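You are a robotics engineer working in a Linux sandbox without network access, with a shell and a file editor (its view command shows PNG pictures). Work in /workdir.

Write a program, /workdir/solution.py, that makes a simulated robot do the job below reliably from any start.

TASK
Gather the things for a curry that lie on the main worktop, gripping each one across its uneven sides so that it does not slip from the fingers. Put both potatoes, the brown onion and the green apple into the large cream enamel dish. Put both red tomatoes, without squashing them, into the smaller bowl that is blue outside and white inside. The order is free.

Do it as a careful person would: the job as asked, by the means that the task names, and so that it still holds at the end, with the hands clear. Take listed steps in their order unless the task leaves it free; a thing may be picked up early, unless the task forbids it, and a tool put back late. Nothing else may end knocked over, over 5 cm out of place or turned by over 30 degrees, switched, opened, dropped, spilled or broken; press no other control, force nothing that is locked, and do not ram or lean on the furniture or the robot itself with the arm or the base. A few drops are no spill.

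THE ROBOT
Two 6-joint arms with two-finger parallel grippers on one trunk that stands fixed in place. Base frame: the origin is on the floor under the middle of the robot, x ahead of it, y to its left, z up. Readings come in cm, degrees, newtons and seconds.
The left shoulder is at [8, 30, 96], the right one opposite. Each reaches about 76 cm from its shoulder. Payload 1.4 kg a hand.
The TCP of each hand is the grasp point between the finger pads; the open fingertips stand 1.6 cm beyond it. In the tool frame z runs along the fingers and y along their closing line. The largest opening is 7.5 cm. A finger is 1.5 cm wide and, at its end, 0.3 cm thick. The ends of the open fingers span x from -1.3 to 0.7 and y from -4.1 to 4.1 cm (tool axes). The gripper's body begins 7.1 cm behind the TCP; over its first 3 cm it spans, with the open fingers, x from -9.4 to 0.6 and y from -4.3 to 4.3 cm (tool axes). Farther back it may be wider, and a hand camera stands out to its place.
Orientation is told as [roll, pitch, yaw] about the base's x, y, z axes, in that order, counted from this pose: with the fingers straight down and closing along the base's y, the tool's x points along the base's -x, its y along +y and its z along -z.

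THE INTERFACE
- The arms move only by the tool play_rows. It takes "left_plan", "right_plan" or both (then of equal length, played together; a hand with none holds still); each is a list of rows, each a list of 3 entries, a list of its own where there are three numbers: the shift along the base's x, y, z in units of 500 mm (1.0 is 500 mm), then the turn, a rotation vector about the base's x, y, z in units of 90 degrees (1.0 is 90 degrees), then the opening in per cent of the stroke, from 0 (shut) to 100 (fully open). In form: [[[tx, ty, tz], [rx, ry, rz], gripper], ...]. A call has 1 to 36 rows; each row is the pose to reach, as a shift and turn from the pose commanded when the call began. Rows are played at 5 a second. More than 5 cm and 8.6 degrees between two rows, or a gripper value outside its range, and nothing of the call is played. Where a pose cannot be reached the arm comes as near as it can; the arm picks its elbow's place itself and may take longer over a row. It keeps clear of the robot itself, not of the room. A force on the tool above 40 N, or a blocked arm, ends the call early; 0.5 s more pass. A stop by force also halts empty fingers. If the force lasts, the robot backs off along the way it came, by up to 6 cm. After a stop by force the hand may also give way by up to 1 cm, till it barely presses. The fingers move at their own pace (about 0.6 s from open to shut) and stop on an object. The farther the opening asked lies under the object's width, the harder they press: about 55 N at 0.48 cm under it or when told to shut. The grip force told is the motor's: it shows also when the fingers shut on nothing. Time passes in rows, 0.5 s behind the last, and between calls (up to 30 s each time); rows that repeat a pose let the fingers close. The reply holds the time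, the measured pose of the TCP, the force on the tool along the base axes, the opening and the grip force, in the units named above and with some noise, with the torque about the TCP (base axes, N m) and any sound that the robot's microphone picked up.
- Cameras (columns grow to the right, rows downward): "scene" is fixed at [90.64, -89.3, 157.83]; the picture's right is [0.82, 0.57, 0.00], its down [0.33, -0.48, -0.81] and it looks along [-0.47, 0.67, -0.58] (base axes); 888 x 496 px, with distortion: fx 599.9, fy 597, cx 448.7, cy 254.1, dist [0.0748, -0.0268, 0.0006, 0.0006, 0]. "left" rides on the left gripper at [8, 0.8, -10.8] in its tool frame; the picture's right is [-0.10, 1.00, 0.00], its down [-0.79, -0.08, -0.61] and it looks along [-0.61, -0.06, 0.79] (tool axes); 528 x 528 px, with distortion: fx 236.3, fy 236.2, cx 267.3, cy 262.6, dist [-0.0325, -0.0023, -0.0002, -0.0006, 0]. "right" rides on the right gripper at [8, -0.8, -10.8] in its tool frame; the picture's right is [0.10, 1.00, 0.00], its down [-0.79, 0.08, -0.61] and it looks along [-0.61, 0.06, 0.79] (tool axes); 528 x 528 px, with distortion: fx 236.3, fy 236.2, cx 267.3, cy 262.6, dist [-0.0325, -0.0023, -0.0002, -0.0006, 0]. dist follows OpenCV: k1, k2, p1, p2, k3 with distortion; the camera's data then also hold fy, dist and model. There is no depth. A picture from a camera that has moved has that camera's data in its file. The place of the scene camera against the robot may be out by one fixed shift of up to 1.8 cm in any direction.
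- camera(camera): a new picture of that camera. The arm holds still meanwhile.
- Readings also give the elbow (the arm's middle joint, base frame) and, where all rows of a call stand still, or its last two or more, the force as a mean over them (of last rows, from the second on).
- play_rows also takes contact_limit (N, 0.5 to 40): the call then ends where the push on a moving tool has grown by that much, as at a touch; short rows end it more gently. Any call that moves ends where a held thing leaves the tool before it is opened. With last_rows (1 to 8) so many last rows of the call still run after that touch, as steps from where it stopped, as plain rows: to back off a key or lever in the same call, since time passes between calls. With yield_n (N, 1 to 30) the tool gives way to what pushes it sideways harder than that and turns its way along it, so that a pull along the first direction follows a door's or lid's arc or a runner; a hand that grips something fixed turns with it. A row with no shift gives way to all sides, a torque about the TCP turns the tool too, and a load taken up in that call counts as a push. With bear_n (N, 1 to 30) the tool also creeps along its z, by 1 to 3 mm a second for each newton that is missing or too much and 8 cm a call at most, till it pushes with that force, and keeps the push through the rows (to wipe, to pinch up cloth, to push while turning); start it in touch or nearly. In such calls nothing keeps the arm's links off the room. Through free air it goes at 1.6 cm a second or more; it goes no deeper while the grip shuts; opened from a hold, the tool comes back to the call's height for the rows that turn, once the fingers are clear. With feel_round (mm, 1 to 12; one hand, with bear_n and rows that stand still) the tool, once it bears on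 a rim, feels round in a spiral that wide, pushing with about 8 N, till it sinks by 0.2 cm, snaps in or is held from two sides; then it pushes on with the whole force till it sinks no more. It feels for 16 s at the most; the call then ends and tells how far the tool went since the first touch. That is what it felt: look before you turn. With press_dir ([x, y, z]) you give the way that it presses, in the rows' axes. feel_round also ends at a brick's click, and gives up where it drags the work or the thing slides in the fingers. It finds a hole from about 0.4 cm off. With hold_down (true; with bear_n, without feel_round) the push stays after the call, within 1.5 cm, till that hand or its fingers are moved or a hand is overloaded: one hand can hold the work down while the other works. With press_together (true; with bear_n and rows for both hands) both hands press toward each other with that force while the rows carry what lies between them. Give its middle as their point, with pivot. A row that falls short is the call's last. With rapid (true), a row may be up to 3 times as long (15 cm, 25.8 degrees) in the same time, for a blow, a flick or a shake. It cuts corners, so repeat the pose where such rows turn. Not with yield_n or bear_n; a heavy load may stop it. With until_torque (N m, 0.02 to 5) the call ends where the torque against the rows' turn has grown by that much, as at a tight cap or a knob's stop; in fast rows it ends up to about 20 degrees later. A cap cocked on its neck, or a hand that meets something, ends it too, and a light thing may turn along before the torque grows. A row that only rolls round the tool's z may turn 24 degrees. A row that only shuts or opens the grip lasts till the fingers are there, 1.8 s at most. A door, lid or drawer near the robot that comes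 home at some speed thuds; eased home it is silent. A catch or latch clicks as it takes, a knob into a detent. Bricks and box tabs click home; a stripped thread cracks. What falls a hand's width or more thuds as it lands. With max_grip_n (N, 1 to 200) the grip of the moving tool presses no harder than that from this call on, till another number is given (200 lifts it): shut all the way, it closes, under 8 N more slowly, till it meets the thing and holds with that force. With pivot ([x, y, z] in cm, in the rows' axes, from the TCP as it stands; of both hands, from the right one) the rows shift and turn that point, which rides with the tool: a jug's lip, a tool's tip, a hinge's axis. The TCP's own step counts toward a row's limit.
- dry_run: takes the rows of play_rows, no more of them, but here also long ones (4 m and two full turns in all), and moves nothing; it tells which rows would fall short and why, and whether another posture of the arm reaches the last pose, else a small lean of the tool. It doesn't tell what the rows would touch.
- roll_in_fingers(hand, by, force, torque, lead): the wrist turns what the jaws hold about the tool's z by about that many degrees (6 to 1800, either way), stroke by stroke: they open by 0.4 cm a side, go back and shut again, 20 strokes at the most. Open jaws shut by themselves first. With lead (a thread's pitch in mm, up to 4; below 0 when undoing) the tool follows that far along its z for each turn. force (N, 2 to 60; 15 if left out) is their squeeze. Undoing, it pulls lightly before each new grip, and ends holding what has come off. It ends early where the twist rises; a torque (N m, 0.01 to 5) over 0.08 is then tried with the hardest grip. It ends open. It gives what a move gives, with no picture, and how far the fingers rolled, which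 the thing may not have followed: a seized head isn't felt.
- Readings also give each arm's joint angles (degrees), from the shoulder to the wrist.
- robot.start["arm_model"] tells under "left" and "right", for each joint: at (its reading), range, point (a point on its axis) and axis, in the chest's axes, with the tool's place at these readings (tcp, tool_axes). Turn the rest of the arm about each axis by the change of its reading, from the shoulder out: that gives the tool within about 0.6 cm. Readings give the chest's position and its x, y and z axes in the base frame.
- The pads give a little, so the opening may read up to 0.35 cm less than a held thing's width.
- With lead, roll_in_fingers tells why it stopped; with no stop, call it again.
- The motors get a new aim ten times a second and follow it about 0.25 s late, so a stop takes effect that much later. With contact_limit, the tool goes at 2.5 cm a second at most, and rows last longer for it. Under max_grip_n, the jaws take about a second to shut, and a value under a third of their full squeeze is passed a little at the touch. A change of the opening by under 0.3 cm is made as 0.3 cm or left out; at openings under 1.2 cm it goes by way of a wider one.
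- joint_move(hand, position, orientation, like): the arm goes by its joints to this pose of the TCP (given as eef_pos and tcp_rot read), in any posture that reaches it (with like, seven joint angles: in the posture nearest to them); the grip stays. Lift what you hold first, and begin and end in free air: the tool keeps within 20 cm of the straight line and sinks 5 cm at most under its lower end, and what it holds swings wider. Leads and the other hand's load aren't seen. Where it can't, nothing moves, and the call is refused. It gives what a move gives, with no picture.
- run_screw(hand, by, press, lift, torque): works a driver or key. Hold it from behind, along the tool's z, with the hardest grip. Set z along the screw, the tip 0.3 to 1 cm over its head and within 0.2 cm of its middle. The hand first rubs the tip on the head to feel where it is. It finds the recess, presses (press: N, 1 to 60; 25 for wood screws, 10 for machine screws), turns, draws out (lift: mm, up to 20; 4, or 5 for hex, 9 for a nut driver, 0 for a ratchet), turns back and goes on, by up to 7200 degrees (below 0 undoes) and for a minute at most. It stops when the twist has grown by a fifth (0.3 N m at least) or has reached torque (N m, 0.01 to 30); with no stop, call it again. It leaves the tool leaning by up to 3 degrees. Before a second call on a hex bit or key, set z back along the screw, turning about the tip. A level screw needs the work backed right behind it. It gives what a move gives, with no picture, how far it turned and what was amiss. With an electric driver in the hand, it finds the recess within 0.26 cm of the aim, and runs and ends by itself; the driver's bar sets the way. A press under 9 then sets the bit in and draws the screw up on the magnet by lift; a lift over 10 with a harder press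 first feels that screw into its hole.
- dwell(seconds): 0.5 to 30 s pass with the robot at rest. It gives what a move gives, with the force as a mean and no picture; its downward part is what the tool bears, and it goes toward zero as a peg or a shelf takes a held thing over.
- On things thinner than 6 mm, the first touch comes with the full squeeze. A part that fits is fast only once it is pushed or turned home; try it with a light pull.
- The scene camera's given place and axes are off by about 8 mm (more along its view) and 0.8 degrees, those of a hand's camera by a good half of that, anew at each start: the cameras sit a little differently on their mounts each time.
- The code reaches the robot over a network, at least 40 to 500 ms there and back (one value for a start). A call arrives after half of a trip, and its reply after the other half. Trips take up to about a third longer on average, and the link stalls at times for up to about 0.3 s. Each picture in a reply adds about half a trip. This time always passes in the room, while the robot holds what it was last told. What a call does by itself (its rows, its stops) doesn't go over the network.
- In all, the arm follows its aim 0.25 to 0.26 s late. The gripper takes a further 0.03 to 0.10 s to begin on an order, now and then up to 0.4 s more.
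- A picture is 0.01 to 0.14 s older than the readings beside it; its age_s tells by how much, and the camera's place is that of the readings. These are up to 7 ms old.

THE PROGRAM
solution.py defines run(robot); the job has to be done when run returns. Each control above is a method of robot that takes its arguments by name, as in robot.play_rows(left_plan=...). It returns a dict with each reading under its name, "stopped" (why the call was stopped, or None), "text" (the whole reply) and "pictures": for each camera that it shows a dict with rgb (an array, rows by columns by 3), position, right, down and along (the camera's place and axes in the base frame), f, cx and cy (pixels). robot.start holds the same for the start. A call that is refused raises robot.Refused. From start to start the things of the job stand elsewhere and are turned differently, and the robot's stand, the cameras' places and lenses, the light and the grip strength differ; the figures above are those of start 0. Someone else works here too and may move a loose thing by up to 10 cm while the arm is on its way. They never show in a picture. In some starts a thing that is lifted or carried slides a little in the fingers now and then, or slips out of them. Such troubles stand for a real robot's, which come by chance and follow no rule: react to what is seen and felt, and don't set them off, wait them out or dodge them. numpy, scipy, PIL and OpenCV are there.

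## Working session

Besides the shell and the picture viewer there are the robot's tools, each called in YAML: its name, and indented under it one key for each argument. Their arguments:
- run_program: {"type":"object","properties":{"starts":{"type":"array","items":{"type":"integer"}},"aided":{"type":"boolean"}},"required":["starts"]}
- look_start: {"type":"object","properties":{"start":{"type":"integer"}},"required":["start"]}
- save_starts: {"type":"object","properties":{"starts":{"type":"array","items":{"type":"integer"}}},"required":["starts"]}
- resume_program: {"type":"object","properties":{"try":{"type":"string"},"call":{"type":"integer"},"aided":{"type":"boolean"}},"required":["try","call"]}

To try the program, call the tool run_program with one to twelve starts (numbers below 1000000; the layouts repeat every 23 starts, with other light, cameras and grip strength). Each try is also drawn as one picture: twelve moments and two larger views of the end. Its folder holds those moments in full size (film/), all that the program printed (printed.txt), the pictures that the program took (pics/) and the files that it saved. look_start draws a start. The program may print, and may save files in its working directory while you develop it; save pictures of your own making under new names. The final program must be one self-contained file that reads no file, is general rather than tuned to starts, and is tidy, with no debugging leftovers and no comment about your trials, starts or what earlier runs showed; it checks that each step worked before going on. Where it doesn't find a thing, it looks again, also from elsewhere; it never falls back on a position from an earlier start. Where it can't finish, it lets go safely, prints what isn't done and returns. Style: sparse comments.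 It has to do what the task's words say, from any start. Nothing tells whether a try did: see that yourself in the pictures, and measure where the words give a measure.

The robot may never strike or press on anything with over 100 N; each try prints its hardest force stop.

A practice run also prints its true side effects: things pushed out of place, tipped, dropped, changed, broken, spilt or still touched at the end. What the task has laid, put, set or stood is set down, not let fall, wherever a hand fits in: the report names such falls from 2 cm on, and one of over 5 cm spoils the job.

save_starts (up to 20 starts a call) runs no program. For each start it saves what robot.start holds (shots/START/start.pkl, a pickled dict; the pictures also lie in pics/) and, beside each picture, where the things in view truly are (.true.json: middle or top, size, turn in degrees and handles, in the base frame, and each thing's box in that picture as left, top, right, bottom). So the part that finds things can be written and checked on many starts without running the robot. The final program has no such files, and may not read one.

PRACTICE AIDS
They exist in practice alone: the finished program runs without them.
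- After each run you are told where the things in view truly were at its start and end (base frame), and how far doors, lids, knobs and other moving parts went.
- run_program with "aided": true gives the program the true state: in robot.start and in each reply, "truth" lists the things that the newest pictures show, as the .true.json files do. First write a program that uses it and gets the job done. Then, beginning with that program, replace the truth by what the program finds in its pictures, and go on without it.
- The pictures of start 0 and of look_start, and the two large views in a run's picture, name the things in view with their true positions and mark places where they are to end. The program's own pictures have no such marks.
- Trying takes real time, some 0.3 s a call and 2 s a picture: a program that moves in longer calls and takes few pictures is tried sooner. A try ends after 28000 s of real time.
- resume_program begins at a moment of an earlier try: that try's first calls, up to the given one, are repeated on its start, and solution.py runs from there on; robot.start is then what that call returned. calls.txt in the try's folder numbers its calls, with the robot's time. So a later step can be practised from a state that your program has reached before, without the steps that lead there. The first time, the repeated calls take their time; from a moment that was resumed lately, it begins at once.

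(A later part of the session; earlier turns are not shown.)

```bash
cd /workdir && cat parts/p4.py parts/p5.py
```

```text
# ---------------------------------------------------------------- what is where

OVERVIEW = WORKTOP + 22


class Belief:
    """One Kalman filter over the errors of arms and cameras and the places of all things."""

    def __init__(self):
        self.mean, self.cov = np.zeros(0), np.zeros((0, 0))

    def add(self, mean, cov):
        count = len(mean)
        slots = len(self.mean) + np.arange(count)
        self.mean, self.cov = np.pad(self.mean, (0, count)), np.pad(self.cov, (0, count))
        self.reset(slots, mean, cov)
        return slots

    def reset(self, slots, mean, cov):
        self.fade(slots, 0.0, cov)
        self.mean[slots] = mean

    def fade(self, slots, keep, noise):
        self.mean[slots] *= keep
        self.cov[slots] *= keep
        self.cov[:, slots] *= keep
        self.cov[np.ix_(slots, slots)] += noise

    def surprise(self, miss, slopes, spread):
        return miss @ np.linalg.solve(slopes @ self.cov @ slopes.T + spread, miss)

    def update(self, miss, slopes, spread):
        gain = self.cov @ slopes.T @ np.linalg.inv(slopes @ self.cov @ slopes.T + spread)
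        self.mean = self.mean + gain @ miss
        rest = np.eye(len(self.mean)) - gain @ slopes
        self.cov = rest @ self.cov @ rest.T + gain @ spread @ gain.T


def variances(*deviations):
    return np.diag(np.square(deviations, dtype=float))


class Thing:
    """Produce (place: its middle) or a vessel (place: the middle of its rim)."""

    def __init__(self, belief, kind, goal=None):
        self.belief, self.kind, self.goal = belief, kind, goal
        self.slots = belief.add(np.zeros(4), np.eye(4))
        self.known = self.seen = self.held = False
        self.tries = 0

    @property
    def place(self):
        return self.belief.mean[self.slots[:3]]

    @property
    def attitude(self):
        return about(2, self.belief.mean[self.slots[3]])

    def expect(self, place, yaw, doubt, height_doubt):
        self.belief.reset(self.slots, np.r_[place, yaw], variances(doubt, doubt, height_doubt, 60))
        self.known, self.seen = True, False

    def unsettle(self):
        self.belief.fade(self.slots, 1.0, variances(1.0, 1.0, 0.3, 20))
        self.seen = False

    def surrounds(self, point):
        return self.known and length((point - self.place)[:2]) < VESSELS[self.kind][-1, 0] - 1.5

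    @property
    def done(self):
        return self.known and not self.held and self.goal.surrounds(self.place)


class Spot:
    """A place on the worktop where something was seen lying, so that a thing can be set down there."""
    kind = "worktop"

    def __init__(self, place):
        self.place = place


class SceneCamera:
    name = "scene"

    def __init__(self, belief, picture):
        self.belief = belief
        self.slots = belief.add(np.zeros(6), variances(1.3, 1.3, 1.3, 0.8, 0.8, 0.8))
        self.given = View(picture)
        self.white = np.median(self.given.worktop_colours(), 0)

    def camera_pose(self, error):
        return self.given.origin + error[:3], rot(error[3:]) @ self.given.axes

    def view(self, picture):
        view = View(picture)
        view.balance(self.white)
        return view


class World:
    def __init__(self, belief):
        self.belief = belief
        self.dish, self.bowl = self.vessels = [Thing(belief, "dish"), Thing(belief, "bowl")]
        self.produce = [Thing(belief, kind, self.dish) for kind in ("potato", "potato", "onion", "apple")]
        self.produce += [Thing(belief, "tomato", self.bowl) for _ in range(2)]

    def obstacles(self, but=None):
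        return [t for t in self.vessels + self.produce if t.known and not t.held and t is not but]

    def contents(self, vessel):
        return [t for t in self.obstacles(vessel) if vessel.surrounds(t.place)]

    def missing(self):
        return [t for t in self.vessels + self.produce if not t.known]

    def observe(self, camera, view):
        """Work a picture into the belief and give the things that it showed."""
        for thing in self.obstacles():
            drift = 0.03 if thing in self.vessels else 0.08
            self.belief.fade(thing.slots, 1.0, variances(drift, drift, 0, 2))
        slopes = self.aim(camera, view)
        doubt = np.sqrt(np.diag(slopes @ self.belief.cov @ slopes.T))
        sightings = [s for kind in PRODUCE for s in find_produce(view, kind, self.lying(kind, view.origin, doubt))]
        shown = self.absorb(camera, view, sightings, [t for t in self.produce if not t.held])
        for vessel in self.vessels:
            slopes = self.aim(camera, view)
            if view.origin[2] > WORKTOP + VESSELS[vessel.kind][-1, 1] + 3:
                shown += self.observe_vessel(camera, view, vessel, np.sqrt(np.diag(slopes @ self.belief.cov @ slopes.T)))
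        self.aim(camera, view)
        return shown

    def observe_vessel(self, camera, view, vessel, doubt):
        sighting = None
        if vessel.known:
            offset = vessel.place - view.origin
            if -unit(offset)[2] < 0.22:
                return []
            sighting = fit_rim(view, vessel.kind, vessel.place, min(3, 0.9 + 2 * doubt[3:].max() * length(offset)))
        if not (sighting and sighting.sure) and view.origin[2] > OVERVIEW:
            middle = search_rim(view, vessel.kind)
            elsewhere = None if middle is None else fit_rim(view, vessel.kind, middle, 1.0)
            sighting = elsewhere if elsewhere and elsewhere.sure else sighting
        return self.absorb(camera, view, [sighting], [vessel]) if sighting else []

    def pose_slopes(self, camera):
        """The camera's pose, and how it shifts and turns (radians) with each entry of the belief."""
        error = self.belief.mean[camera.slots]
        origin, axes = camera.camera_pose(error)
        slopes = np.zeros((6, len(self.belief.mean)))
        for slot, step in zip(camera.slots, np.eye(len(error)) * 0.01):
            moved, turned = camera.camera_pose(error + step)
            slopes[:, slot] = np.r_[moved - origin, np.radians(turn_between(axes, turned))] * 100
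        return origin, axes, slopes

    def aim(self, camera, view):
        view.origin, view.axes, slopes = self.pose_slopes(camera)
        return slopes

    def lying(self, kind, origin, doubt):
        """Test for offsets from the camera at which such a piece can lie, on the worktop or in a vessel."""
        def plausible(offsets):
            places = origin + offsets
            above = places[..., 2] - WORKTOP - PRODUCE[kind][1]
            allowed = 0.8 + 3 * doubt[2] + 3 * doubt[3:5].max() * length(offsets) + 0.09 * np.abs(offsets[..., 2])
            heap = sum(3.0 * (length((places - v.place)[..., :2]) < VESSELS[v.kind][-1, 0])
                       for v in self.vessels if v.known)
            within = (np.abs(places[..., 0] - 61) < 25) & (np.abs(places[..., 1]) < 80)
            return within & (above > -allowed) & (above < allowed + heap)
        return plausible

    def compare(self, view, pose, sighting, thing):
        origin, axes, pose_slopes = pose
        back = view.axes @ axes.T
        slopes = np.zeros((len(sighting.values), len(self.belief.mean)))
        slopes[:3] = np.cross(thing.place - origin, pose_slopes[3:].T).T - pose_slopes[:3]
        slopes[np.arange(3), thing.slots[:3]] = 1
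        spread = sighting.spread
        if thing in self.vessels:
            slopes[3:] = np.cross(UP, pose_slopes[3:].T).T[:2]
            rest = sighting.values[3:] - (back @ UP)[:2]
        else:
            slopes[3, thing.slots[3]] = 1
            rest = (sighting.values[3] - self.belief.mean[thing.slots[3]] + 90) % 180 - 90
            # Seen from low down, a potato looks the same when mirrored about the line of sight.
            if thing.kind != "potato" or (abs(rest) > 20 and -unit(sighting.values[:3])[2] < 0.5):
                rest, slopes[3] = 0.0, 0.0
                spread = spread + variances(0, 0, 0, 1000)
            if any(v.surrounds(thing.place) for v in self.vessels):
                spread = 6 * spread + variances(0.2, 0.2, 0.2, 15)
        return np.r_[sighting.values[:3] - back @ (thing.place - origin), rest], slopes, spread

    def absorb(self, camera, view, sightings, things):
        """Match sightings to things where they are expected; clear ones left over are things found anew."""
        shown = []
        while sightings:
            pose = self.pose_slopes(camera)
            pairs = [(s, t) for s in sightings for t in things if t.kind == s.kind and t not in shown]
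            rated = [(self.belief.surprise(*self.compare(view, pose, s, t)), s, t) for s, t in pairs if t.known]
            rated = [(surprise - 15 * s.coverage, s, t) for surprise, s, t in rated if surprise < 25]
            if rated:
                _, sighting, thing = min(rated, key=lambda r: r[0])
            else:
                sighting = max(sightings, key=lambda s: s.coverage)
                thing = self.relocate(view, pose, sighting, [t for s, t in pairs if s is sighting], shown)
            sightings.remove(sighting)
            if thing:
                self.belief.update(*self.compare(view, pose, sighting, thing))
                thing.seen = True
                shown.append(thing)
        return shown

    def relocate(self, view, pose, sighting, candidates, shown):
        is_vessel = sighting.kind in VESSELS
        may_be_carried = not is_vessel and any(t.held for t in self.produce)
        if may_be_carried or not (sighting.sure and candidates):
            return None
        origin, axes, _ = pose
        offset = axes @ view.axes.T @ sighting.values[:3]
        height = WORKTOP + (VESSELS[sighting.kind][-1, 1] if is_vessel else PRODUCE[sighting.kind][1])
        place = origin + offset
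        place += sighting.spread[:3, 2] / (sighting.spread[2, 2] + 0.5) * (height - place[2])
        in_vessel = not is_vessel and any(v.surrounds(place) for v in self.vessels)
        # From low down, the pieces in a vessel merge into one outline.
        if (in_vessel and origin[2] < OVERVIEW) or any(length(t.place - place) < 3.5 for t in shown):
            return None
        thing = min(candidates, key=lambda t: length(t.place - place) if t.known else 4.0)
        plain = sighting.coverage > 0.75 and -unit(offset)[2] > 0.3
        if thing.known and (length(thing.place - place) > 16 or (thing.seen and not plain)):
            return None
        if is_vessel:
            for content in self.contents(thing):
                content.expect(content.place + (place - thing.place) * [1, 1, 0], 0, 2.5, 0.5)
        if in_vessel:
            thing.expect(np.r_[place[:2], height + 1.2], sighting.values[3], 10, 1.2)
        else:
            thing.expect(np.r_[place[:2], height], sighting.values[3], 10, 0.08)
        return thing


# ---------------------------------------------------------------- arms

FULL_OPENING = 7.5
FIRM_GRIP, SOFT_GRIP = 22, 5
FRICTION_LAG = np.array([0.22, 0.5, 0.35, 0.22, 0.15, 0.3])
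SWING_PLAY = 0.4
WOBBLE = variances(0.15, 0.15, 0.15, 0.25, 0.25, 0.25)
CLEAR_HEIGHT = WORKTOP + 9.5


class Setback(Exception):
    """A step did not work out."""


def along(corners, spacing=0.9):
    corners = np.array(corners, float)
    return np.concatenate([np.linspace(a, b, int(length(b - a) / spacing) + 1, endpoint=False)
                           for a, b in zip(corners, corners[1:])] + [corners[-1:]])


@functools.lru_cache(maxsize=None)
def hand_spheres(hand, opening):
    """Middles (tool axes) and radii of spheres that outline the fingers, the body and the camera."""
    finger = np.r_[along([[-9, 1.3, -5.8], [-4.4, 1, -2.8], [-0.5, 0.25, 1.5], [0.65, 0.25, 1.6], [0.65, 0.75, -1.1],
                          [0.65, 2.4, -5], [0.65, 2.55, -6.8], [-4, 2.55, -6.8], [-9, 1.3, -6.8]], 1.1),
                   [[-1.5, 1.3, -2.5], [-1.2, 2.4, -5], [-3.2, 2.4, -5.2], [0.65, 0, -2], [0.65, 0, -4.5]]]
    finger = finger + [0, opening / 2, 0]
    body = np.r_[along([[0.65, -5, -6.8], [0.65, 5, -6.8]], 1.3),
                 along([[-9, -4.3, -9.5], [0.6, -4.3, -9.5], [0.6, 4.3, -9.5], [-9, 4.3, -9.5]], 2.5)]
    stick = along([[0, 0.3 * SIDE[hand], -12], [7, 0.8 * SIDE[hand], -12]])
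    shell = np.r_[finger, finger * [1, -1, 1], body]
    return (np.r_[shell, stick, [[8.8, 0.9 * SIDE[hand], -11.8]]],
            np.r_[np.zeros(len(shell)), np.full(len(stick), 0.5), 1.7])


def above(hand, p, axes, height):
    """A pose on the way down to p, axes: in line with the gap of the fingers, leaning out to stay within reach."""
    closing = axes[..., 1]
    way = unit(UP - closing * closing[..., 2:])
    out = (p - arm_base(hand)) * [1, 1, 0]
    lean = np.cross(unit(out), UP) * np.degrees(height / length(out))[..., None]
    return p + way * min(height, 4) + UP * max(height - 4, 0), rot(lean) @ axes


class Arm:
    """One arm and its camera. Its part of the belief: joint offsets, play of the first joint, passing wobble."""

    def __init__(self, robot, belief, hand):
        self.robot, self.belief, self.name = robot, belief, hand
        self.reply = robot.start
        p, axes = read_pose(self.reply, hand)
        given = View(self.reply["pictures"][hand])
        self.mount = self.given_mount = axes.T @ (given.origin - p), axes.T @ given.axes
        self.white = None
        self.joints = self.aim = joints_for(hand, p, axes)[0]
        self.sag, self.lag, self.trend, self.slack = np.zeros(6), FRICTION_LAG, np.zeros(6), 0.0
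        self.opening, self.adrift = FULL_OPENING, False
        self.load = self.load_place = self.load_attitude = self.load_width = None
        self.slots = np.r_[belief.add(np.zeros(6), self.offset_spread()),
                           belief.add([0.7 * SWING_PLAY], variances(0.2)), belief.add(np.zeros(6), WOBBLE)]

    def offset_spread(self):
        p, axes = pose_for(self.name, self.joints)
        moved = [pose_for(self.name, self.joints + step) for step in np.eye(6)]
        to_joints = np.linalg.inv(np.array([np.r_[m[0] - p, turn_between(axes, m[1])] for m in moved]).T)
        return to_joints @ variances(0.5, 0.5, 0.5, 2.8, 2.8, 2.8) @ to_joints.T + 0.4**2 * np.eye(6)

    def true_pose(self, error):
        joints = self.joints + error[:6]
        joints[0] -= error[6] * self.slack
        p, axes = pose_for(self.name, joints)
        return p + error[7:10], rot(error[10:]) @ axes

    def camera_pose(self, error):
        p, axes = self.true_pose(error)
        return p + axes @ self.mount[0], axes @ self.mount[1]

    @property
    def error(self):
        return self.belief.mean[self.slots]

    @property
    def pose(self):
        return self.true_pose(self.error)

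    @property
    def width(self):
        return self.reply[self.name + "_width"]

    @property
    def squeeze(self):
        return self.reply[self.name + "_grip_force"]

    def view(self, picture):
        view = View(picture)
        view.balance(self.white)
        axes = view.axes @ self.given_mount[1].T
        self.note(view.origin - axes @ self.given_mount[0], axes)
        view.origin, view.axes = self.mount
        finger = np.r_[FINGER_OUTLINE, [[-9, 0.2, -6], [-9, 2.6, -7], [0.6, 2.6, -7]]] + [0, self.width / 2, 0]
        view.hide(finger)
        view.hide(finger * [1, -1, 1])
        view.hide(np.array(list(itertools.product((0.7, -9), (-5.5, 5.5), (-6.3, -13)))))
        if self.load:
            self.follow_load(view)
        return view

    def note(self, p, axes):
        joints = joints_for(self.name, p, axes)[0]
        before = pose_for(self.name, self.joints)
        keep = np.exp(-(length(p - before[0]) + 0.3 * length(turn_between(before[1], axes))) / 20)
        self.belief.fade(self.slots[7:], keep, (1 - keep**2) * WOBBLE)
        self.slack = float(np.clip(self.slack + (joints[0] - self.joints[0]) / SWING_PLAY, -1, 1))
        self.joints = joints

    def motor_angles(self, p, axes):
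        error = self.error
        joints = joints_for(self.name, p - error[7:10], rot(-error[10:]) @ axes)[0] - error[:6]
        swing = joints[0] - (self.joints[0] - error[6] * self.slack)
        joints[0] += error[6] * np.clip(self.slack + 2 * np.sign(swing) * (swing / 0.15)**2, -1, 1)
        return joints

    def play(self, aims, **options):
        """Play joint aims as rows; gives why the call was stopped, or None."""
        p0, axes0 = pose_for(self.name, self.aim)
        rows = []
        for aim in aims:
            p, axes = pose_for(self.name, aim)
            rows.append([((p - p0) / 50).tolist(), (turn_between(axes0, axes) / 90).tolist(),
                         float(np.clip(100 * self.opening / FULL_OPENING, 0, 100))])
        try:
            self.reply = self.robot.play_rows(**{self.name + "_plan": rows}, **options)
        except self.robot.Refused as refusal:
            return str(refusal)
        self.note(*read_pose(self.reply, self.name))
        stopped = self.reply["stopped"]
        if not stopped and "out of reach" in self.reply["text"]:
            stopped = "out of reach"
        self.aim = aims[-1]
        if stopped:
            self.aim, self.adrift = self.joints + self.sag, True
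        return stopped

    def rows_between(self, start, end, step):
        a, b = pose_for(self.name, start), pose_for(self.name, end)
        return max(length(b[0] - a[0]) / step, length(turn_between(a[1], b[1])) / 4.5, 1e-6)

    def drive(self, path, step):
        """Run through motor angles, easing in and out and leading each joint by its friction."""
        path = np.array([self.joints, *path])
        progress = np.r_[0, np.cumsum([self.rows_between(a, b, step) for a, b in zip(path, path[1:])])]
        count = int(np.ceil(progress[-1])) + 1
        t = np.arange(1, count + 1) / count
        rows = np.stack([np.interp(t * t * (3 - 2 * t) * progress[-1], progress, q) for q in path.T], 1)
        aims = []
        for before, row in zip([self.joints, *rows], rows):
            self.trend = np.clip(self.trend + 4 * (row - before) / self.lag, -1, 1)
            aims.append(row + self.trend * self.lag + self.sag)
        lead_in = np.linspace(self.aim, aims[0], 2 + int(self.rows_between(self.aim, aims[0], 4.0)))
        aims = [*lead_in[1:-1], *aims, aims[-1]]
        for first in range(0, len(aims), 36):
            stopped = self.play(aims[first:first + 36])
            if stopped:
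                return stopped
        return None

    def go(self, poses, step=2.0, tolerance=None):
        """Move through nearby poses in free air, and home in on the last one if a tolerance is given."""
        path = [self.motor_angles(*pose) for pose in poses]
        self.run(path, step)
        for _ in range(2 if tolerance else 0):
            if length(self.pose[0] - poses[-1][0]) < tolerance:
                break
            self.run([self.motor_angles(*poses[-1])], step)

    def run(self, path, step):
        stopped = self.drive(path, step)
        if self.adrift and not stopped:
            # A stop leaves the commanded pose unknown; where the arm rests in free air tells it again.
            self.aim, self.adrift = self.aim + self.joints - path[-1], False
            stopped = self.drive(path[-1:], step)
        if self.load and not self.holds():
            raise Setback(f"the {self.load.kind} has left the fingers")
        short = length(pose_for(self.name, path[-1])[0] - pose_for(self.name, self.joints)[0])
        if stopped or short > 3.5:
            self.adrift = True
            raise Setback(f"the {self.name} arm stopped short ({stopped or 'held back'})")
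        miss = np.clip(path[-1] - self.joints, -1, 1)
        self.sag = np.clip(self.sag + 0.35 * miss, -3, 3)
        self.lag = np.clip(self.lag + 0.2 * miss * self.trend, 0.5 * FRICTION_LAG, 2 * FRICTION_LAG)

    def sink(self, poses):
        """Go down through poses until something bears the hand up; gives the height left over."""
        for p, axes in poses:
            self.go([(p, axes)], 1.0)
            if self.pose[0][2] > p[2] + 1.2:
                break
        return self.pose[0][2] - poses[-1][0][2]

    def lowest(self, p, axes):
        middles, radii = hand_spheres(self.name, FULL_OPENING)
        if self.load:
            middles, radii = np.r_[middles, [self.load_place]], np.r_[radii, 3.0]
        return (p[2] + middles @ axes[2] - radii).min()

    def clear_height(self, p, axes):
        """How far above a pose the hand and its load pass over everything."""
        return next((h for h in np.arange(0, 20, 0.5) if self.lowest(*above(self.name, p, axes, h)) > CLEAR_HEIGHT), 20)

    def rise(self):
        p, axes = self.pose
        height = self.clear_height(p, axes)
        if height > 1:
            self.go([above(self.name, p, axes, h) for h in np.linspace(0, height + 0.5, 7)[1:]], 1.4)

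    def swing_to(self, p, axes):
        """Long move by the joints, with the shoulder raised wherever the hand would dip too low."""
        def lowest(q):
            return self.lowest(*pose_for(self.name, q + self.error[:6]))

        start, goal = self.joints, self.motor_angles(p, axes)
        floor = min(CLEAR_HEIGHT, lowest(start), lowest(goal))
        path = [start + f * (goal - start) for f in np.linspace(0, 1, 13)[1:]]
        for q in path[:-1]:
            for _ in range(60):
                if lowest(q) > floor - 0.2:
                    break
                q[1] -= 0.3
        self.run(path, 2.6)

    def open_to(self, opening):
        self.opening = opening
        for _ in range(3):
            if self.width < opening - 0.15:
                self.play([self.aim] * 3)

    def close_to(self, opening, force):
        self.opening = opening
        self.play([self.aim] * 6, max_grip_n=force)

    def grip(self, thing):
        width = 2 * PRODUCE[thing.kind][0][1]
        if thing.kind == "tomato":
            # Asking for little less than its width keeps the squeeze low even where the force limit is passed.
            for opening in width - np.array([0.4, 0.7, 1.0, 1.3, 1.6]):
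                self.close_to(opening, SOFT_GRIP)
                if self.squeeze > 0.6 * SOFT_GRIP:
                    self.close_to(opening - 0.8, SOFT_GRIP)
                    break
        else:
            self.close_to(0.0, FIRM_GRIP)
        if not (-1.8 < self.width - width < 1.2 and self.squeeze > 1.5):
            raise Setback(f"the fingers did not close on the sides of the {thing.kind}")
        p, axes = self.pose
        self.load, self.load_width, thing.held = thing, self.width, True
        self.load_place, self.load_attitude = (thing.place - p) @ axes * [1, 0, 1], axes.T @ thing.attitude

    def holds(self):
        return bool(self.load) and self.width > self.load_width - 1.6 and self.squeeze > 1.0

    def follow_load(self, view):
        """Follow the load as it slides in the fingers, then mask it out. The view is in tool axes."""
        kind, offset = self.load.kind, self.load_place - view.origin
        outward = unit(np.cross([0, 1, 0], offset))
        planes = np.concatenate([np.zeros((0, 3))] + [view.tangents(*edge)[1] for edge in view.outlines(kind)])
        slides = []
        for side in (1, -1):
            facing = planes[side * planes @ outward > 0.75]
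            slide = -(facing @ offset + extent(kind, facing @ self.load_attitude)) / (facing @ outward)
            slide = slide[(slide > -1.2) & (slide < 2)]
            slides.append(np.median(slide) if len(slide) > 25 else None)
        # A like colour behind its lower edge or a gleam on its upper one can only overstate the slide.
        lower, upper = slides
        if lower is not None:
            self.load_place = self.load_place + outward * (lower if upper is None else min(lower, max(upper, 0)))
        view.hide(self.load_place + 1.15 * skin(kind) @ self.load_attitude.T)

    def lower_load(self):
        """Sink step by step until the load rests on whatever is under it."""
        p, axes = self.pose
        drop = (p + axes @ self.load_place)[2] - WORKTOP - PRODUCE[self.load.kind][1]
        self.sink([above(self.name, p, axes, -depth) for depth in np.linspace(0, drop, 13)[1:]])

    def let_go(self, opening):
        thing, self.load = self.load, None
        p, axes = self.pose
        x, y, _ = axes @ self.load_attitude[:, 0]
        place = p + axes @ self.load_place
        place[2] = min(place[2], WORKTOP + PRODUCE[thing.kind][1] + 1.5)
        thing.held = False
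        thing.expect(place, np.degrees(np.arctan2(y, x)), 1.5, 1.0)
        self.open_to(opening)
```

```bash
cd /workdir && cat parts/p6.py parts/p7.py
```

```text
# ---------------------------------------------------------------- planning

EASY, WORKABLE = 9.0, 40.0
NUDGE = 0.25
# Edges of a finger pad in tool axes: outward normal and distance from the TCP.
PAD_EDGES = np.array([[1, 0, 0, 0.7], [0, 0, 1, 1.6], [-0.739, 0, 0.674, 1.364]])


class Plan:
    """A pose of the hand that goes with the believed place of a thing."""

    def __init__(self, arm, anchor, p, axes, cost, values):
        self.arm, self.anchor, self.offset, self.axes = arm, anchor, p - anchor.place, axes
        self.cost, self.values, self.made_for = cost, values, anchor.place
        self.height = arm.clear_height(p, axes)

    def pose(self, height):
        return above(self.arm.name, self.anchor.place + self.offset, self.axes, height)

    def way(self, start, end):
        return [self.pose(h) for h in np.linspace(start, end, 6)[1:]]

    def close_in(self, height):
        """Take up what the last look has changed, and make sure that the hand has got there."""
        if length(self.anchor.place - self.made_for) > 1.5:
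            raise Setback(f"the {self.anchor.kind} has moved")
        p, axes = self.pose(height)
        if length(self.arm.pose[0] - p) > 0.3:
            self.arm.go([(p, axes)], 1.0, 0.3)
        if length(self.arm.pose[0] - p) > 1.0:
            raise Setback(f"the way to the {self.anchor.kind} is blocked")

    def is_below_hand(self):
        (p, axes), (goal, goal_axes) = self.arm.pose, self.pose(self.height)
        return length((goal - p)[:2]) < 1.3 and length(turn_between(axes, goal_axes)) < 8


def excess(value, limit, scale):
    return np.maximum(value - limit, 0) / scale


def optimise(rate, low, high, former=None):
    """Random search that narrows down; rate gives poses and costs. A former plan stays unless clearly beaten."""
    rng = np.random.default_rng(0)
    low, high = np.array(low, float), np.array(high, float)
    values = rng.uniform(low, high, (2000, len(low)))
    values = values[np.argsort(rate(values)[2])]
    if former:
        values[20] = former.values
    for count, scale in ((48, 0.12), (40, 0.08), (30, 0.06), (20, 0.04), (12, 0.03), (8, 0.02), (4, 0.01)):
        tried = values[:count, None] + rng.normal(size=(count, 480 // count, len(low))) * scale * (high - low)
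        tried[:, 0] = values[:count]
        tried = np.clip(tried, low, high)
        costs = rate(np.concatenate(tried))[2].reshape(count, -1)
        values = tried[np.arange(count), costs.argmin(1)][np.argsort(costs.min(1))]
    if former:
        values[1] = former.values
    p, axes, costs = rate(values)
    choice = 1 if former and costs[1] < costs[0] + 0.1 * abs(costs[0]) + 0.6 else 0
    return p[choice], axes[choice], costs[choice], values[choice]


def strain(arm, p, axes):
    joints, span = joints_for(arm.name, p, axes)
    wrist = np.abs(joints - arm.error[:6])[..., 3:]
    return excess(span, 49.3, 0.8)**4 + (excess(wrist, np.array([79, 75, 108]), 3.5)**4).sum(-1)


def detour(arm, axes):
    return (length(turn_between(arm.pose[1], axes)) / 150)**2


def distance_to(thing, points):
    """Distance from a thing, counting the space under it as part of it."""
    local = points - thing.place
    if thing.kind in PRODUCE:
        local[..., 2] = np.maximum(local[..., 2], 0)
        scaled = local @ thing.attitude / PRODUCE[thing.kind][0]
        size = length(scaled)
        return size * (size - 1) / (length(scaled / PRODUCE[thing.kind][0]) + 1e-9)
    wall = VESSELS[thing.kind]
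    out, up = length(local[..., :2]), local[..., 2] + wall[-1, 1]
    normals = unit(np.diff(wall, axis=0))[:, ::-1] * [-1, 1]
    inside = np.min([(out - r) * n[0] + (up - h) * n[1] for (r, h), n in zip(wall, normals)], 0)
    beyond, over = out - wall[-1, 0], local[..., 2]
    return np.where(over > 0, np.hypot(beyond, over), np.maximum(inside, beyond)) - HALF_WALL


def top_of(thing, points):
    """Height of a thing's upper surface under the given points."""
    local = points - thing.place
    if thing.kind in VESSELS:
        return WORKTOP + np.interp(length(local[..., :2]), *VESSELS[thing.kind].T, right=-HALF_WALL) + HALF_WALL
    sizes = np.array(PRODUCE[thing.kind][0]) - NUDGE
    rest = 1 - length((local @ thing.attitude / sizes)[..., :2])**2
    return np.where(rest > 0, thing.place[2] + sizes[2] * np.sqrt(np.abs(rest)), WORKTOP)


def crowding(world, arm, p, axes, opening, but):
    """Cost of coming down to these poses close to other things or to the arm's limits."""
    middles, radii = hand_spheres(arm.name, opening)
    cost = strain(arm, *above(arm.name, p, axes, 11)) / 3
    room = np.inf
    for height in (0, 3):
        at, facing = above(arm.name, p, axes, height)
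        cost = cost + strain(arm, at, facing) / 3
        points = at[:, None] + middles @ facing.transpose(0, 2, 1)
        gaps = points[..., 2] - WORKTOP
        for thing in world.obstacles(but):
            if length(thing.place - at).min() < 32:
                gaps = np.minimum(gaps, distance_to(thing, points) + (0.8 if thing.goal and thing.done else 0))
        room = np.minimum(room, (gaps - radii + 0.45 * (middles[:, 2] > -3)).min(1))
    return cost + excess(-room, -1.3, 0.55)**4 + excess(-room, -2.5, 4)**2


def plan_grasp(world, arm, thing, former=None):
    """Pads on the sides of the thing, across its narrow way, with both touches well inside the pads."""
    sizes = np.array(PRODUCE[thing.kind][0])

    def rate(values):
        veer, tilt, roll, x, z = values.T
        axes = tool_axes(bearing(arm.name, thing.place) + veer, tilt, roll - veer)
        middle = np.c_[x, 0 * x, z]
        p = thing.place - np.einsum("nij,nj->ni", axes, middle)
        closing = axes[..., 1] @ thing.attitude
        touch = closing * sizes**2 / extent(thing.kind, closing)[:, None] @ thing.attitude.T
        touch = np.einsum("nij,ni->nj", axes, touch)
        margin = np.min([(PAD_EDGES[:, 3] - at @ PAD_EDGES[:, :3].T).min(1) for at in (middle + touch, middle - touch)], 0)
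        cost = excess(-margin, -1.4, 0.5)**2 + (closing[:, 2] / 0.2)**2 + (closing[:, 0] * (sizes[0] - sizes[1]) / 0.3)**2
        cost += ((tilt - (0 if thing.kind == 'tomato' else 30)) / 30)**2 + (veer / 70)**2 + (roll / 130)**2 + detour(arm, axes)
        return p, axes, cost + crowding(world, arm, p, axes, FULL_OPENING, thing)

    return Plan(arm, thing, *optimise(rate, [-70, 0, -115, -1.5, -1.5], [70, 62, 115, 0.4, 1.0], former))


def blocking(world, arm, vessel, asides, attitudes):
    """Cost of leaving only cramped or far places in a vessel for the pieces still to come."""
    to_come = [t for t in world.produce if t.goal is vessel and not (t.held or t.done)]
    if not to_come:
        return 0
    flat = VESSELS[vessel.kind][1, 0]
    places = vessel.place + ring(0.95 * flat, 36)
    settled = vessel.place + unit(asides) * np.minimum(length(asides), 0.85 * flat)[:, None]
    need = max(np.mean(PRODUCE[t.kind][0][:2]) for t in to_come)

    def cramp(kind, middle, attitude):
        apart = (places - middle) * [1, 1, 0]
        return excess(extent(kind, unit(apart) @ attitude) + need, length(apart), 0.8)**2

    reach = length(places - arm_base(arm.name))
    cost = 0.5 * (reach - reach.mean()) + cramp(arm.load.kind, settled[:, None], attitudes)
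    cost += sum(cramp(t.kind, t.place, t.attitude) for t in world.contents(vessel))
    return sum(np.roll(cost, 9 * quarter, 1) for quarter in range(len(to_come))).min(1)


def plan_release(world, arm, target, former=None):
    """A low place at a spot or in a vessel that leaves room for what is still to come."""
    thing = arm.load
    surface = skin(thing.kind) @ arm.load_attitude.T
    under = [t for t in world.obstacles() if t in world.vessels or length(t.place - target.place) < 13]
    limit = VESSELS[target.kind][-1, 0] - 4 if target in world.vessels else 0.5

    def rate(values):
        veer, tilt, roll, x, y, gap = values.T
        axes = tool_axes(bearing(arm.name, target.place) + veer, tilt, roll - veer)
        aside = np.c_[x, y, 0 * x]
        middle = target.place + aside
        points = middle[:, None] + surface @ axes.transpose(0, 2, 1)
        middle[:, 2] += gap + np.max([(top_of(t, points) - points[..., 2]).max(1) for t in under], 0)
        p = middle - axes @ arm.load_place
        raised = middle[:, 2] - WORKTOP - PRODUCE[thing.kind][1]
        cost = (gap / 0.5)**2 + excess(raised, 0.8, 0.8)**2 + excess(length(aside), limit, 0.4)**2
        cost += blocking(world, arm, target, aside, axes @ arm.load_attitude)
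        cost += (axes[:, 2, 1] / 0.5)**2 + (veer / 70)**2 + (tilt / 90)**2 + detour(arm, axes)
        return p, axes, cost + crowding(world, arm, p, axes, round(arm.load_width + 0.3, 1), thing)

    return Plan(arm, target, *optimise(rate, [-50, 0, -100, -limit - 1, -limit - 1, 0],
                                       [50, 75, 100, limit + 1, limit + 1, 3], former))


def plan_view(arm, point, side):
    """A pose from which the hand's camera looks steeply down on a point, rolled to the given side."""
    def rate(values):
        axes = tool_axes(bearing(arm.name, point) + values[:, 3], values[:, 4], side * values[:, 5] - values[:, 3])
        p = point * [1, 1, 0] + values[:, :3]
        sight = point - p - axes @ arm.mount[0]
        off_axis = np.degrees(np.arccos((unit(sight) * (axes @ arm.mount[1] @ [0, -0.42, 0.9])).sum(1)))
        cost = 8 * (1 + unit(sight)[:, 2]) + (off_axis / 25)**2 + ((length(sight) - 27) / 8)**2
        return p, axes, cost + (values[:, 3] / 40)**2 + (values[:, 5] / 150)**2 + 5 * strain(arm, p, axes)

    return optimise(rate, [-30, -25, CLEAR_HEIGHT + 8, -30, 0, 30], [5, 25, CLEAR_HEIGHT + 20, 30, 50, 95])[:2]


def outlook(hand, inward):
    """A pose in front of the worktop from which the hand's camera overlooks it."""
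    heading = -inward * SIDE[hand]
    return arm_base(hand) + about(2, heading) @ [31, 0, 16], tool_axes(heading, 27, 0)


# ---------------------------------------------------------------- the job

MOST_TRIES = 8


class Job:
    def __init__(self, robot):
        self.robot = robot
        self.belief = Belief()
        self.world = World(self.belief)
        self.scene = SceneCamera(self.belief, robot.start["pictures"]["scene"])
        self.arms = [Arm(robot, self.belief, hand) for hand in SIDE]
        self.spots = []

    def picture(self, camera):
        return self.robot.camera(camera=camera.name)["pictures"][camera.name]

    def look(self, camera):
        """Take a picture and give the things that it showed."""
        return self.world.observe(camera, camera.view(self.picture(camera)))

    def prepare(self):
        self.look(self.scene)
        for arm in self.arms:
            p, axes = arm.pose
            base = arm_base(arm.name)
            drawn_in = base + unit((p - base) * [1, 1, 0]) * 27 + 3 * UP
            arm.go([(at, axes) for at in np.linspace(p, drawn_in, 7)[1:]])
            views = []
            for inward in (30, 0):
                arm.swing_to(*outlook(arm.name, inward))
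                views.append(View(self.picture(arm)))
            arm.white = np.median(np.concatenate([view.worktop_colours() for view in views]), 0)
            arm.mount = calibrate_mount(views, *read_pose(arm.reply, arm.name), arm.width)
            self.sweep(arm, (0, 30, 10))

    def sweep(self, arm, directions):
        shown = []
        for inward in directions:
            self.travel(arm, *outlook(arm.name, inward))
            shown += self.look(arm)
        return shown

    def park(self, arm):
        p, axes = outlook(arm.name, 0)
        if length(arm.pose[0] - p) > 7:
            arm.rise()
            arm.swing_to(p, axes)

    def travel(self, arm, p, axes):
        for other in self.arms:
            if other is not arm:
                self.park(other)
        arm.rise()
        arm.swing_to(p, axes)

    def hover(self, arm, target, make_plan):
        """Go above the planned pose, look, and plan again from there until the plan holds."""
        plan, trusted = None, target in self.spots
        for attempt in range(6):
            plan = make_plan(plan)
            if plan.cost > WORKABLE * (arm.load or target).tries:
                raise Setback(f"the {arm.name} hand has no good way to the {target.kind}")
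            if attempt and plan.is_below_hand():
                return plan
            self.travel(arm, *plan.pose(plan.height))
            if target not in self.look(self.scene) + self.look(arm) and not trusted:
                self.look_for(arm, target)
                trusted = True
        raise Setback(f"the {arm.name} hand did not settle above the {target.kind}")

    def pick(self, arm, thing):
        plan = self.hover(arm, thing, lambda former: plan_grasp(self.world, arm, thing, former))
        if thing.done:
            raise Setback(f"this {thing.kind} is in the {thing.goal.kind} already")
        for start, end in ((plan.height, 5), (5, 2.5), (2.5, 0)):
            arm.go(plan.way(start, end), 1.2, 0.3)
            if thing not in self.look(arm) and thing not in self.look(self.scene) and end:
                raise Setback(f"lost sight of the {thing.kind}")
            plan.close_in(end)
        arm.grip(thing)

    def put(self, arm, target):
        arm.rise()
        self.look(arm)
        plan = self.hover(arm, target, lambda former: plan_release(self.world, arm, target, former))
        arm.go(plan.way(plan.height, 3.6), 1.0)
        self.look(self.scene)
        plan.close_in(3.6)
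        if arm.sink([plan.pose(height) for height in (2.4, 1.2, 0, -0.8)]) > min(2.0 + 0.5 * arm.load.tries, 4.0):
            raise Setback(f"something is in the way of the {arm.load.kind}")
        self.look(arm)  # DEV
        arm.let_go(min(FULL_OPENING, arm.width + 1.0))

    def deliver(self, arm):
        """Set the load down in its vessel or, failing that, on the worktop within reach of the vessel's arm."""
        thing = arm.load
        nearest = self.arm_for(thing.goal)
        spots = sorted(self.spots, key=lambda s: max(length(s.place - arm_base(a.name)) for a in (arm, nearest)))
        spots = [s for s in spots if all(distance_to(t, s.place) > 4.5 for t in self.world.obstacles())]
        for target in [thing.goal] * 3 * (arm is nearest) + spots:
            try:
                return self.put(arm, target)
            except Setback:
                if not arm.holds():
                    raise
                thing.tries += 1
        raise Setback(f"found no place for the {thing.kind}")

    def withdraw(self, arm):
        """Leave the hand empty, open and above everything."""
        if arm.holds():
            arm.lower_load()
        if arm.load:
            arm.let_go(FULL_OPENING)
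        if arm.squeeze > 1.0:
            arm.open_to(FULL_OPENING)
        arm.rise()
        arm.open_to(FULL_OPENING)

    def look_down(self, arm, point, things):
        """Look at a point from above, from either side, until these things have been seen."""
        for thing in things:
            thing.unsettle()
        for side in (1, -1):
            self.travel(arm, *plan_view(arm, point, side * SIDE[arm.name]))
            self.look(arm)
            self.look(self.scene)
            if all(t.seen for t in things):
                return True
        return False

    def look_around(self, things):
        """Look over the whole worktop and into both vessels until these things have been seen."""
        for arm in self.arms:
            self.park(arm)
        self.look(self.scene)
        for arm in self.arms:
            if not all(t.seen for t in things):
                self.sweep(arm, (-35, 0, 30))
        for vessel in self.world.vessels:
            if vessel.known and not all(t.seen for t in things):
                self.look_down(self.arm_for(vessel), vessel.place, [t for t in things if not t.seen])

    def look_for(self, arm, thing):
        if not self.look_down(arm, thing.place, [thing]):
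            thing.known = False
            self.look_around([thing])
        if not thing.known:
            raise Setback(f"the {thing.kind} is nowhere to be seen")

    def follow_up(self, arm, thing):
        """See where a thing and its neighbours have come to lie."""
        vessel = next((v for v in self.world.vessels if v.surrounds(thing.place)), None)
        self.look_down(arm, (vessel or thing).place, self.world.contents(vessel) if vessel else [thing])
        if not thing.seen:
            hidden, thing.known = thing.done, False
            self.look_around([thing])
            thing.known |= hidden

    def arm_for(self, vessel):
        return min(self.arms, key=lambda arm: length(vessel.place - arm_base(arm.name)))

    def choose(self, waiting):
        """The first thing that is easy to take, or else the best of the rest, with either arm."""
        options = []
        for thing in sorted(waiting, key=lambda t: t.tries // 2):
            nearest = self.arm_for(thing.goal)
            for arm in sorted(self.arms, key=lambda a: a is not nearest):
                cost = plan_grasp(self.world, arm, thing).cost + 2 * EASY * (arm is not nearest)
                if cost < EASY:
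                    return arm, thing
                options.append((cost + EASY * thing.tries, arm, thing))
        return min(options, key=lambda option: option[0])[1:]

    def waiting(self):
        return [t for t in self.world.produce if t.known and t.goal.known and not t.done and t.tries < MOST_TRIES]

    def work(self):
        self.prepare()
        self.look_around(self.world.missing())
        self.spots = [Spot(t.place) for t in self.waiting()]
        while self.waiting():
            arm, thing = self.choose(self.waiting())
            thing.tries += 1
            with going_on():
                self.pick(arm, thing)
                self.deliver(arm)
            with going_on():
                self.withdraw(arm)
                if thing.known:
                    self.follow_up(arm, thing)
                if not self.waiting():
                    self.look_around([t for t in self.world.produce if not t.seen])

    def finish(self):
        for arm in self.arms:
            with going_on():
                self.withdraw(arm)
                self.park(arm)
        for thing in self.world.produce:
            if not thing.done:
                print(f"Not done: the {thing.kind} is not in the {thing.goal.kind}.")
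            elif not thing.seen:
                print(f"Not confirmed: the {thing.kind} was put into the {thing.goal.kind} but is hidden there.")


@contextlib.contextmanager
def going_on():
    try:
        yield
    except Setback as setback:
        print(f"Setback: {setback}.")


def run(robot):
    job = Job(robot)
    try:
        with going_on():
            job.work()
    finally:
        job.finish()
```

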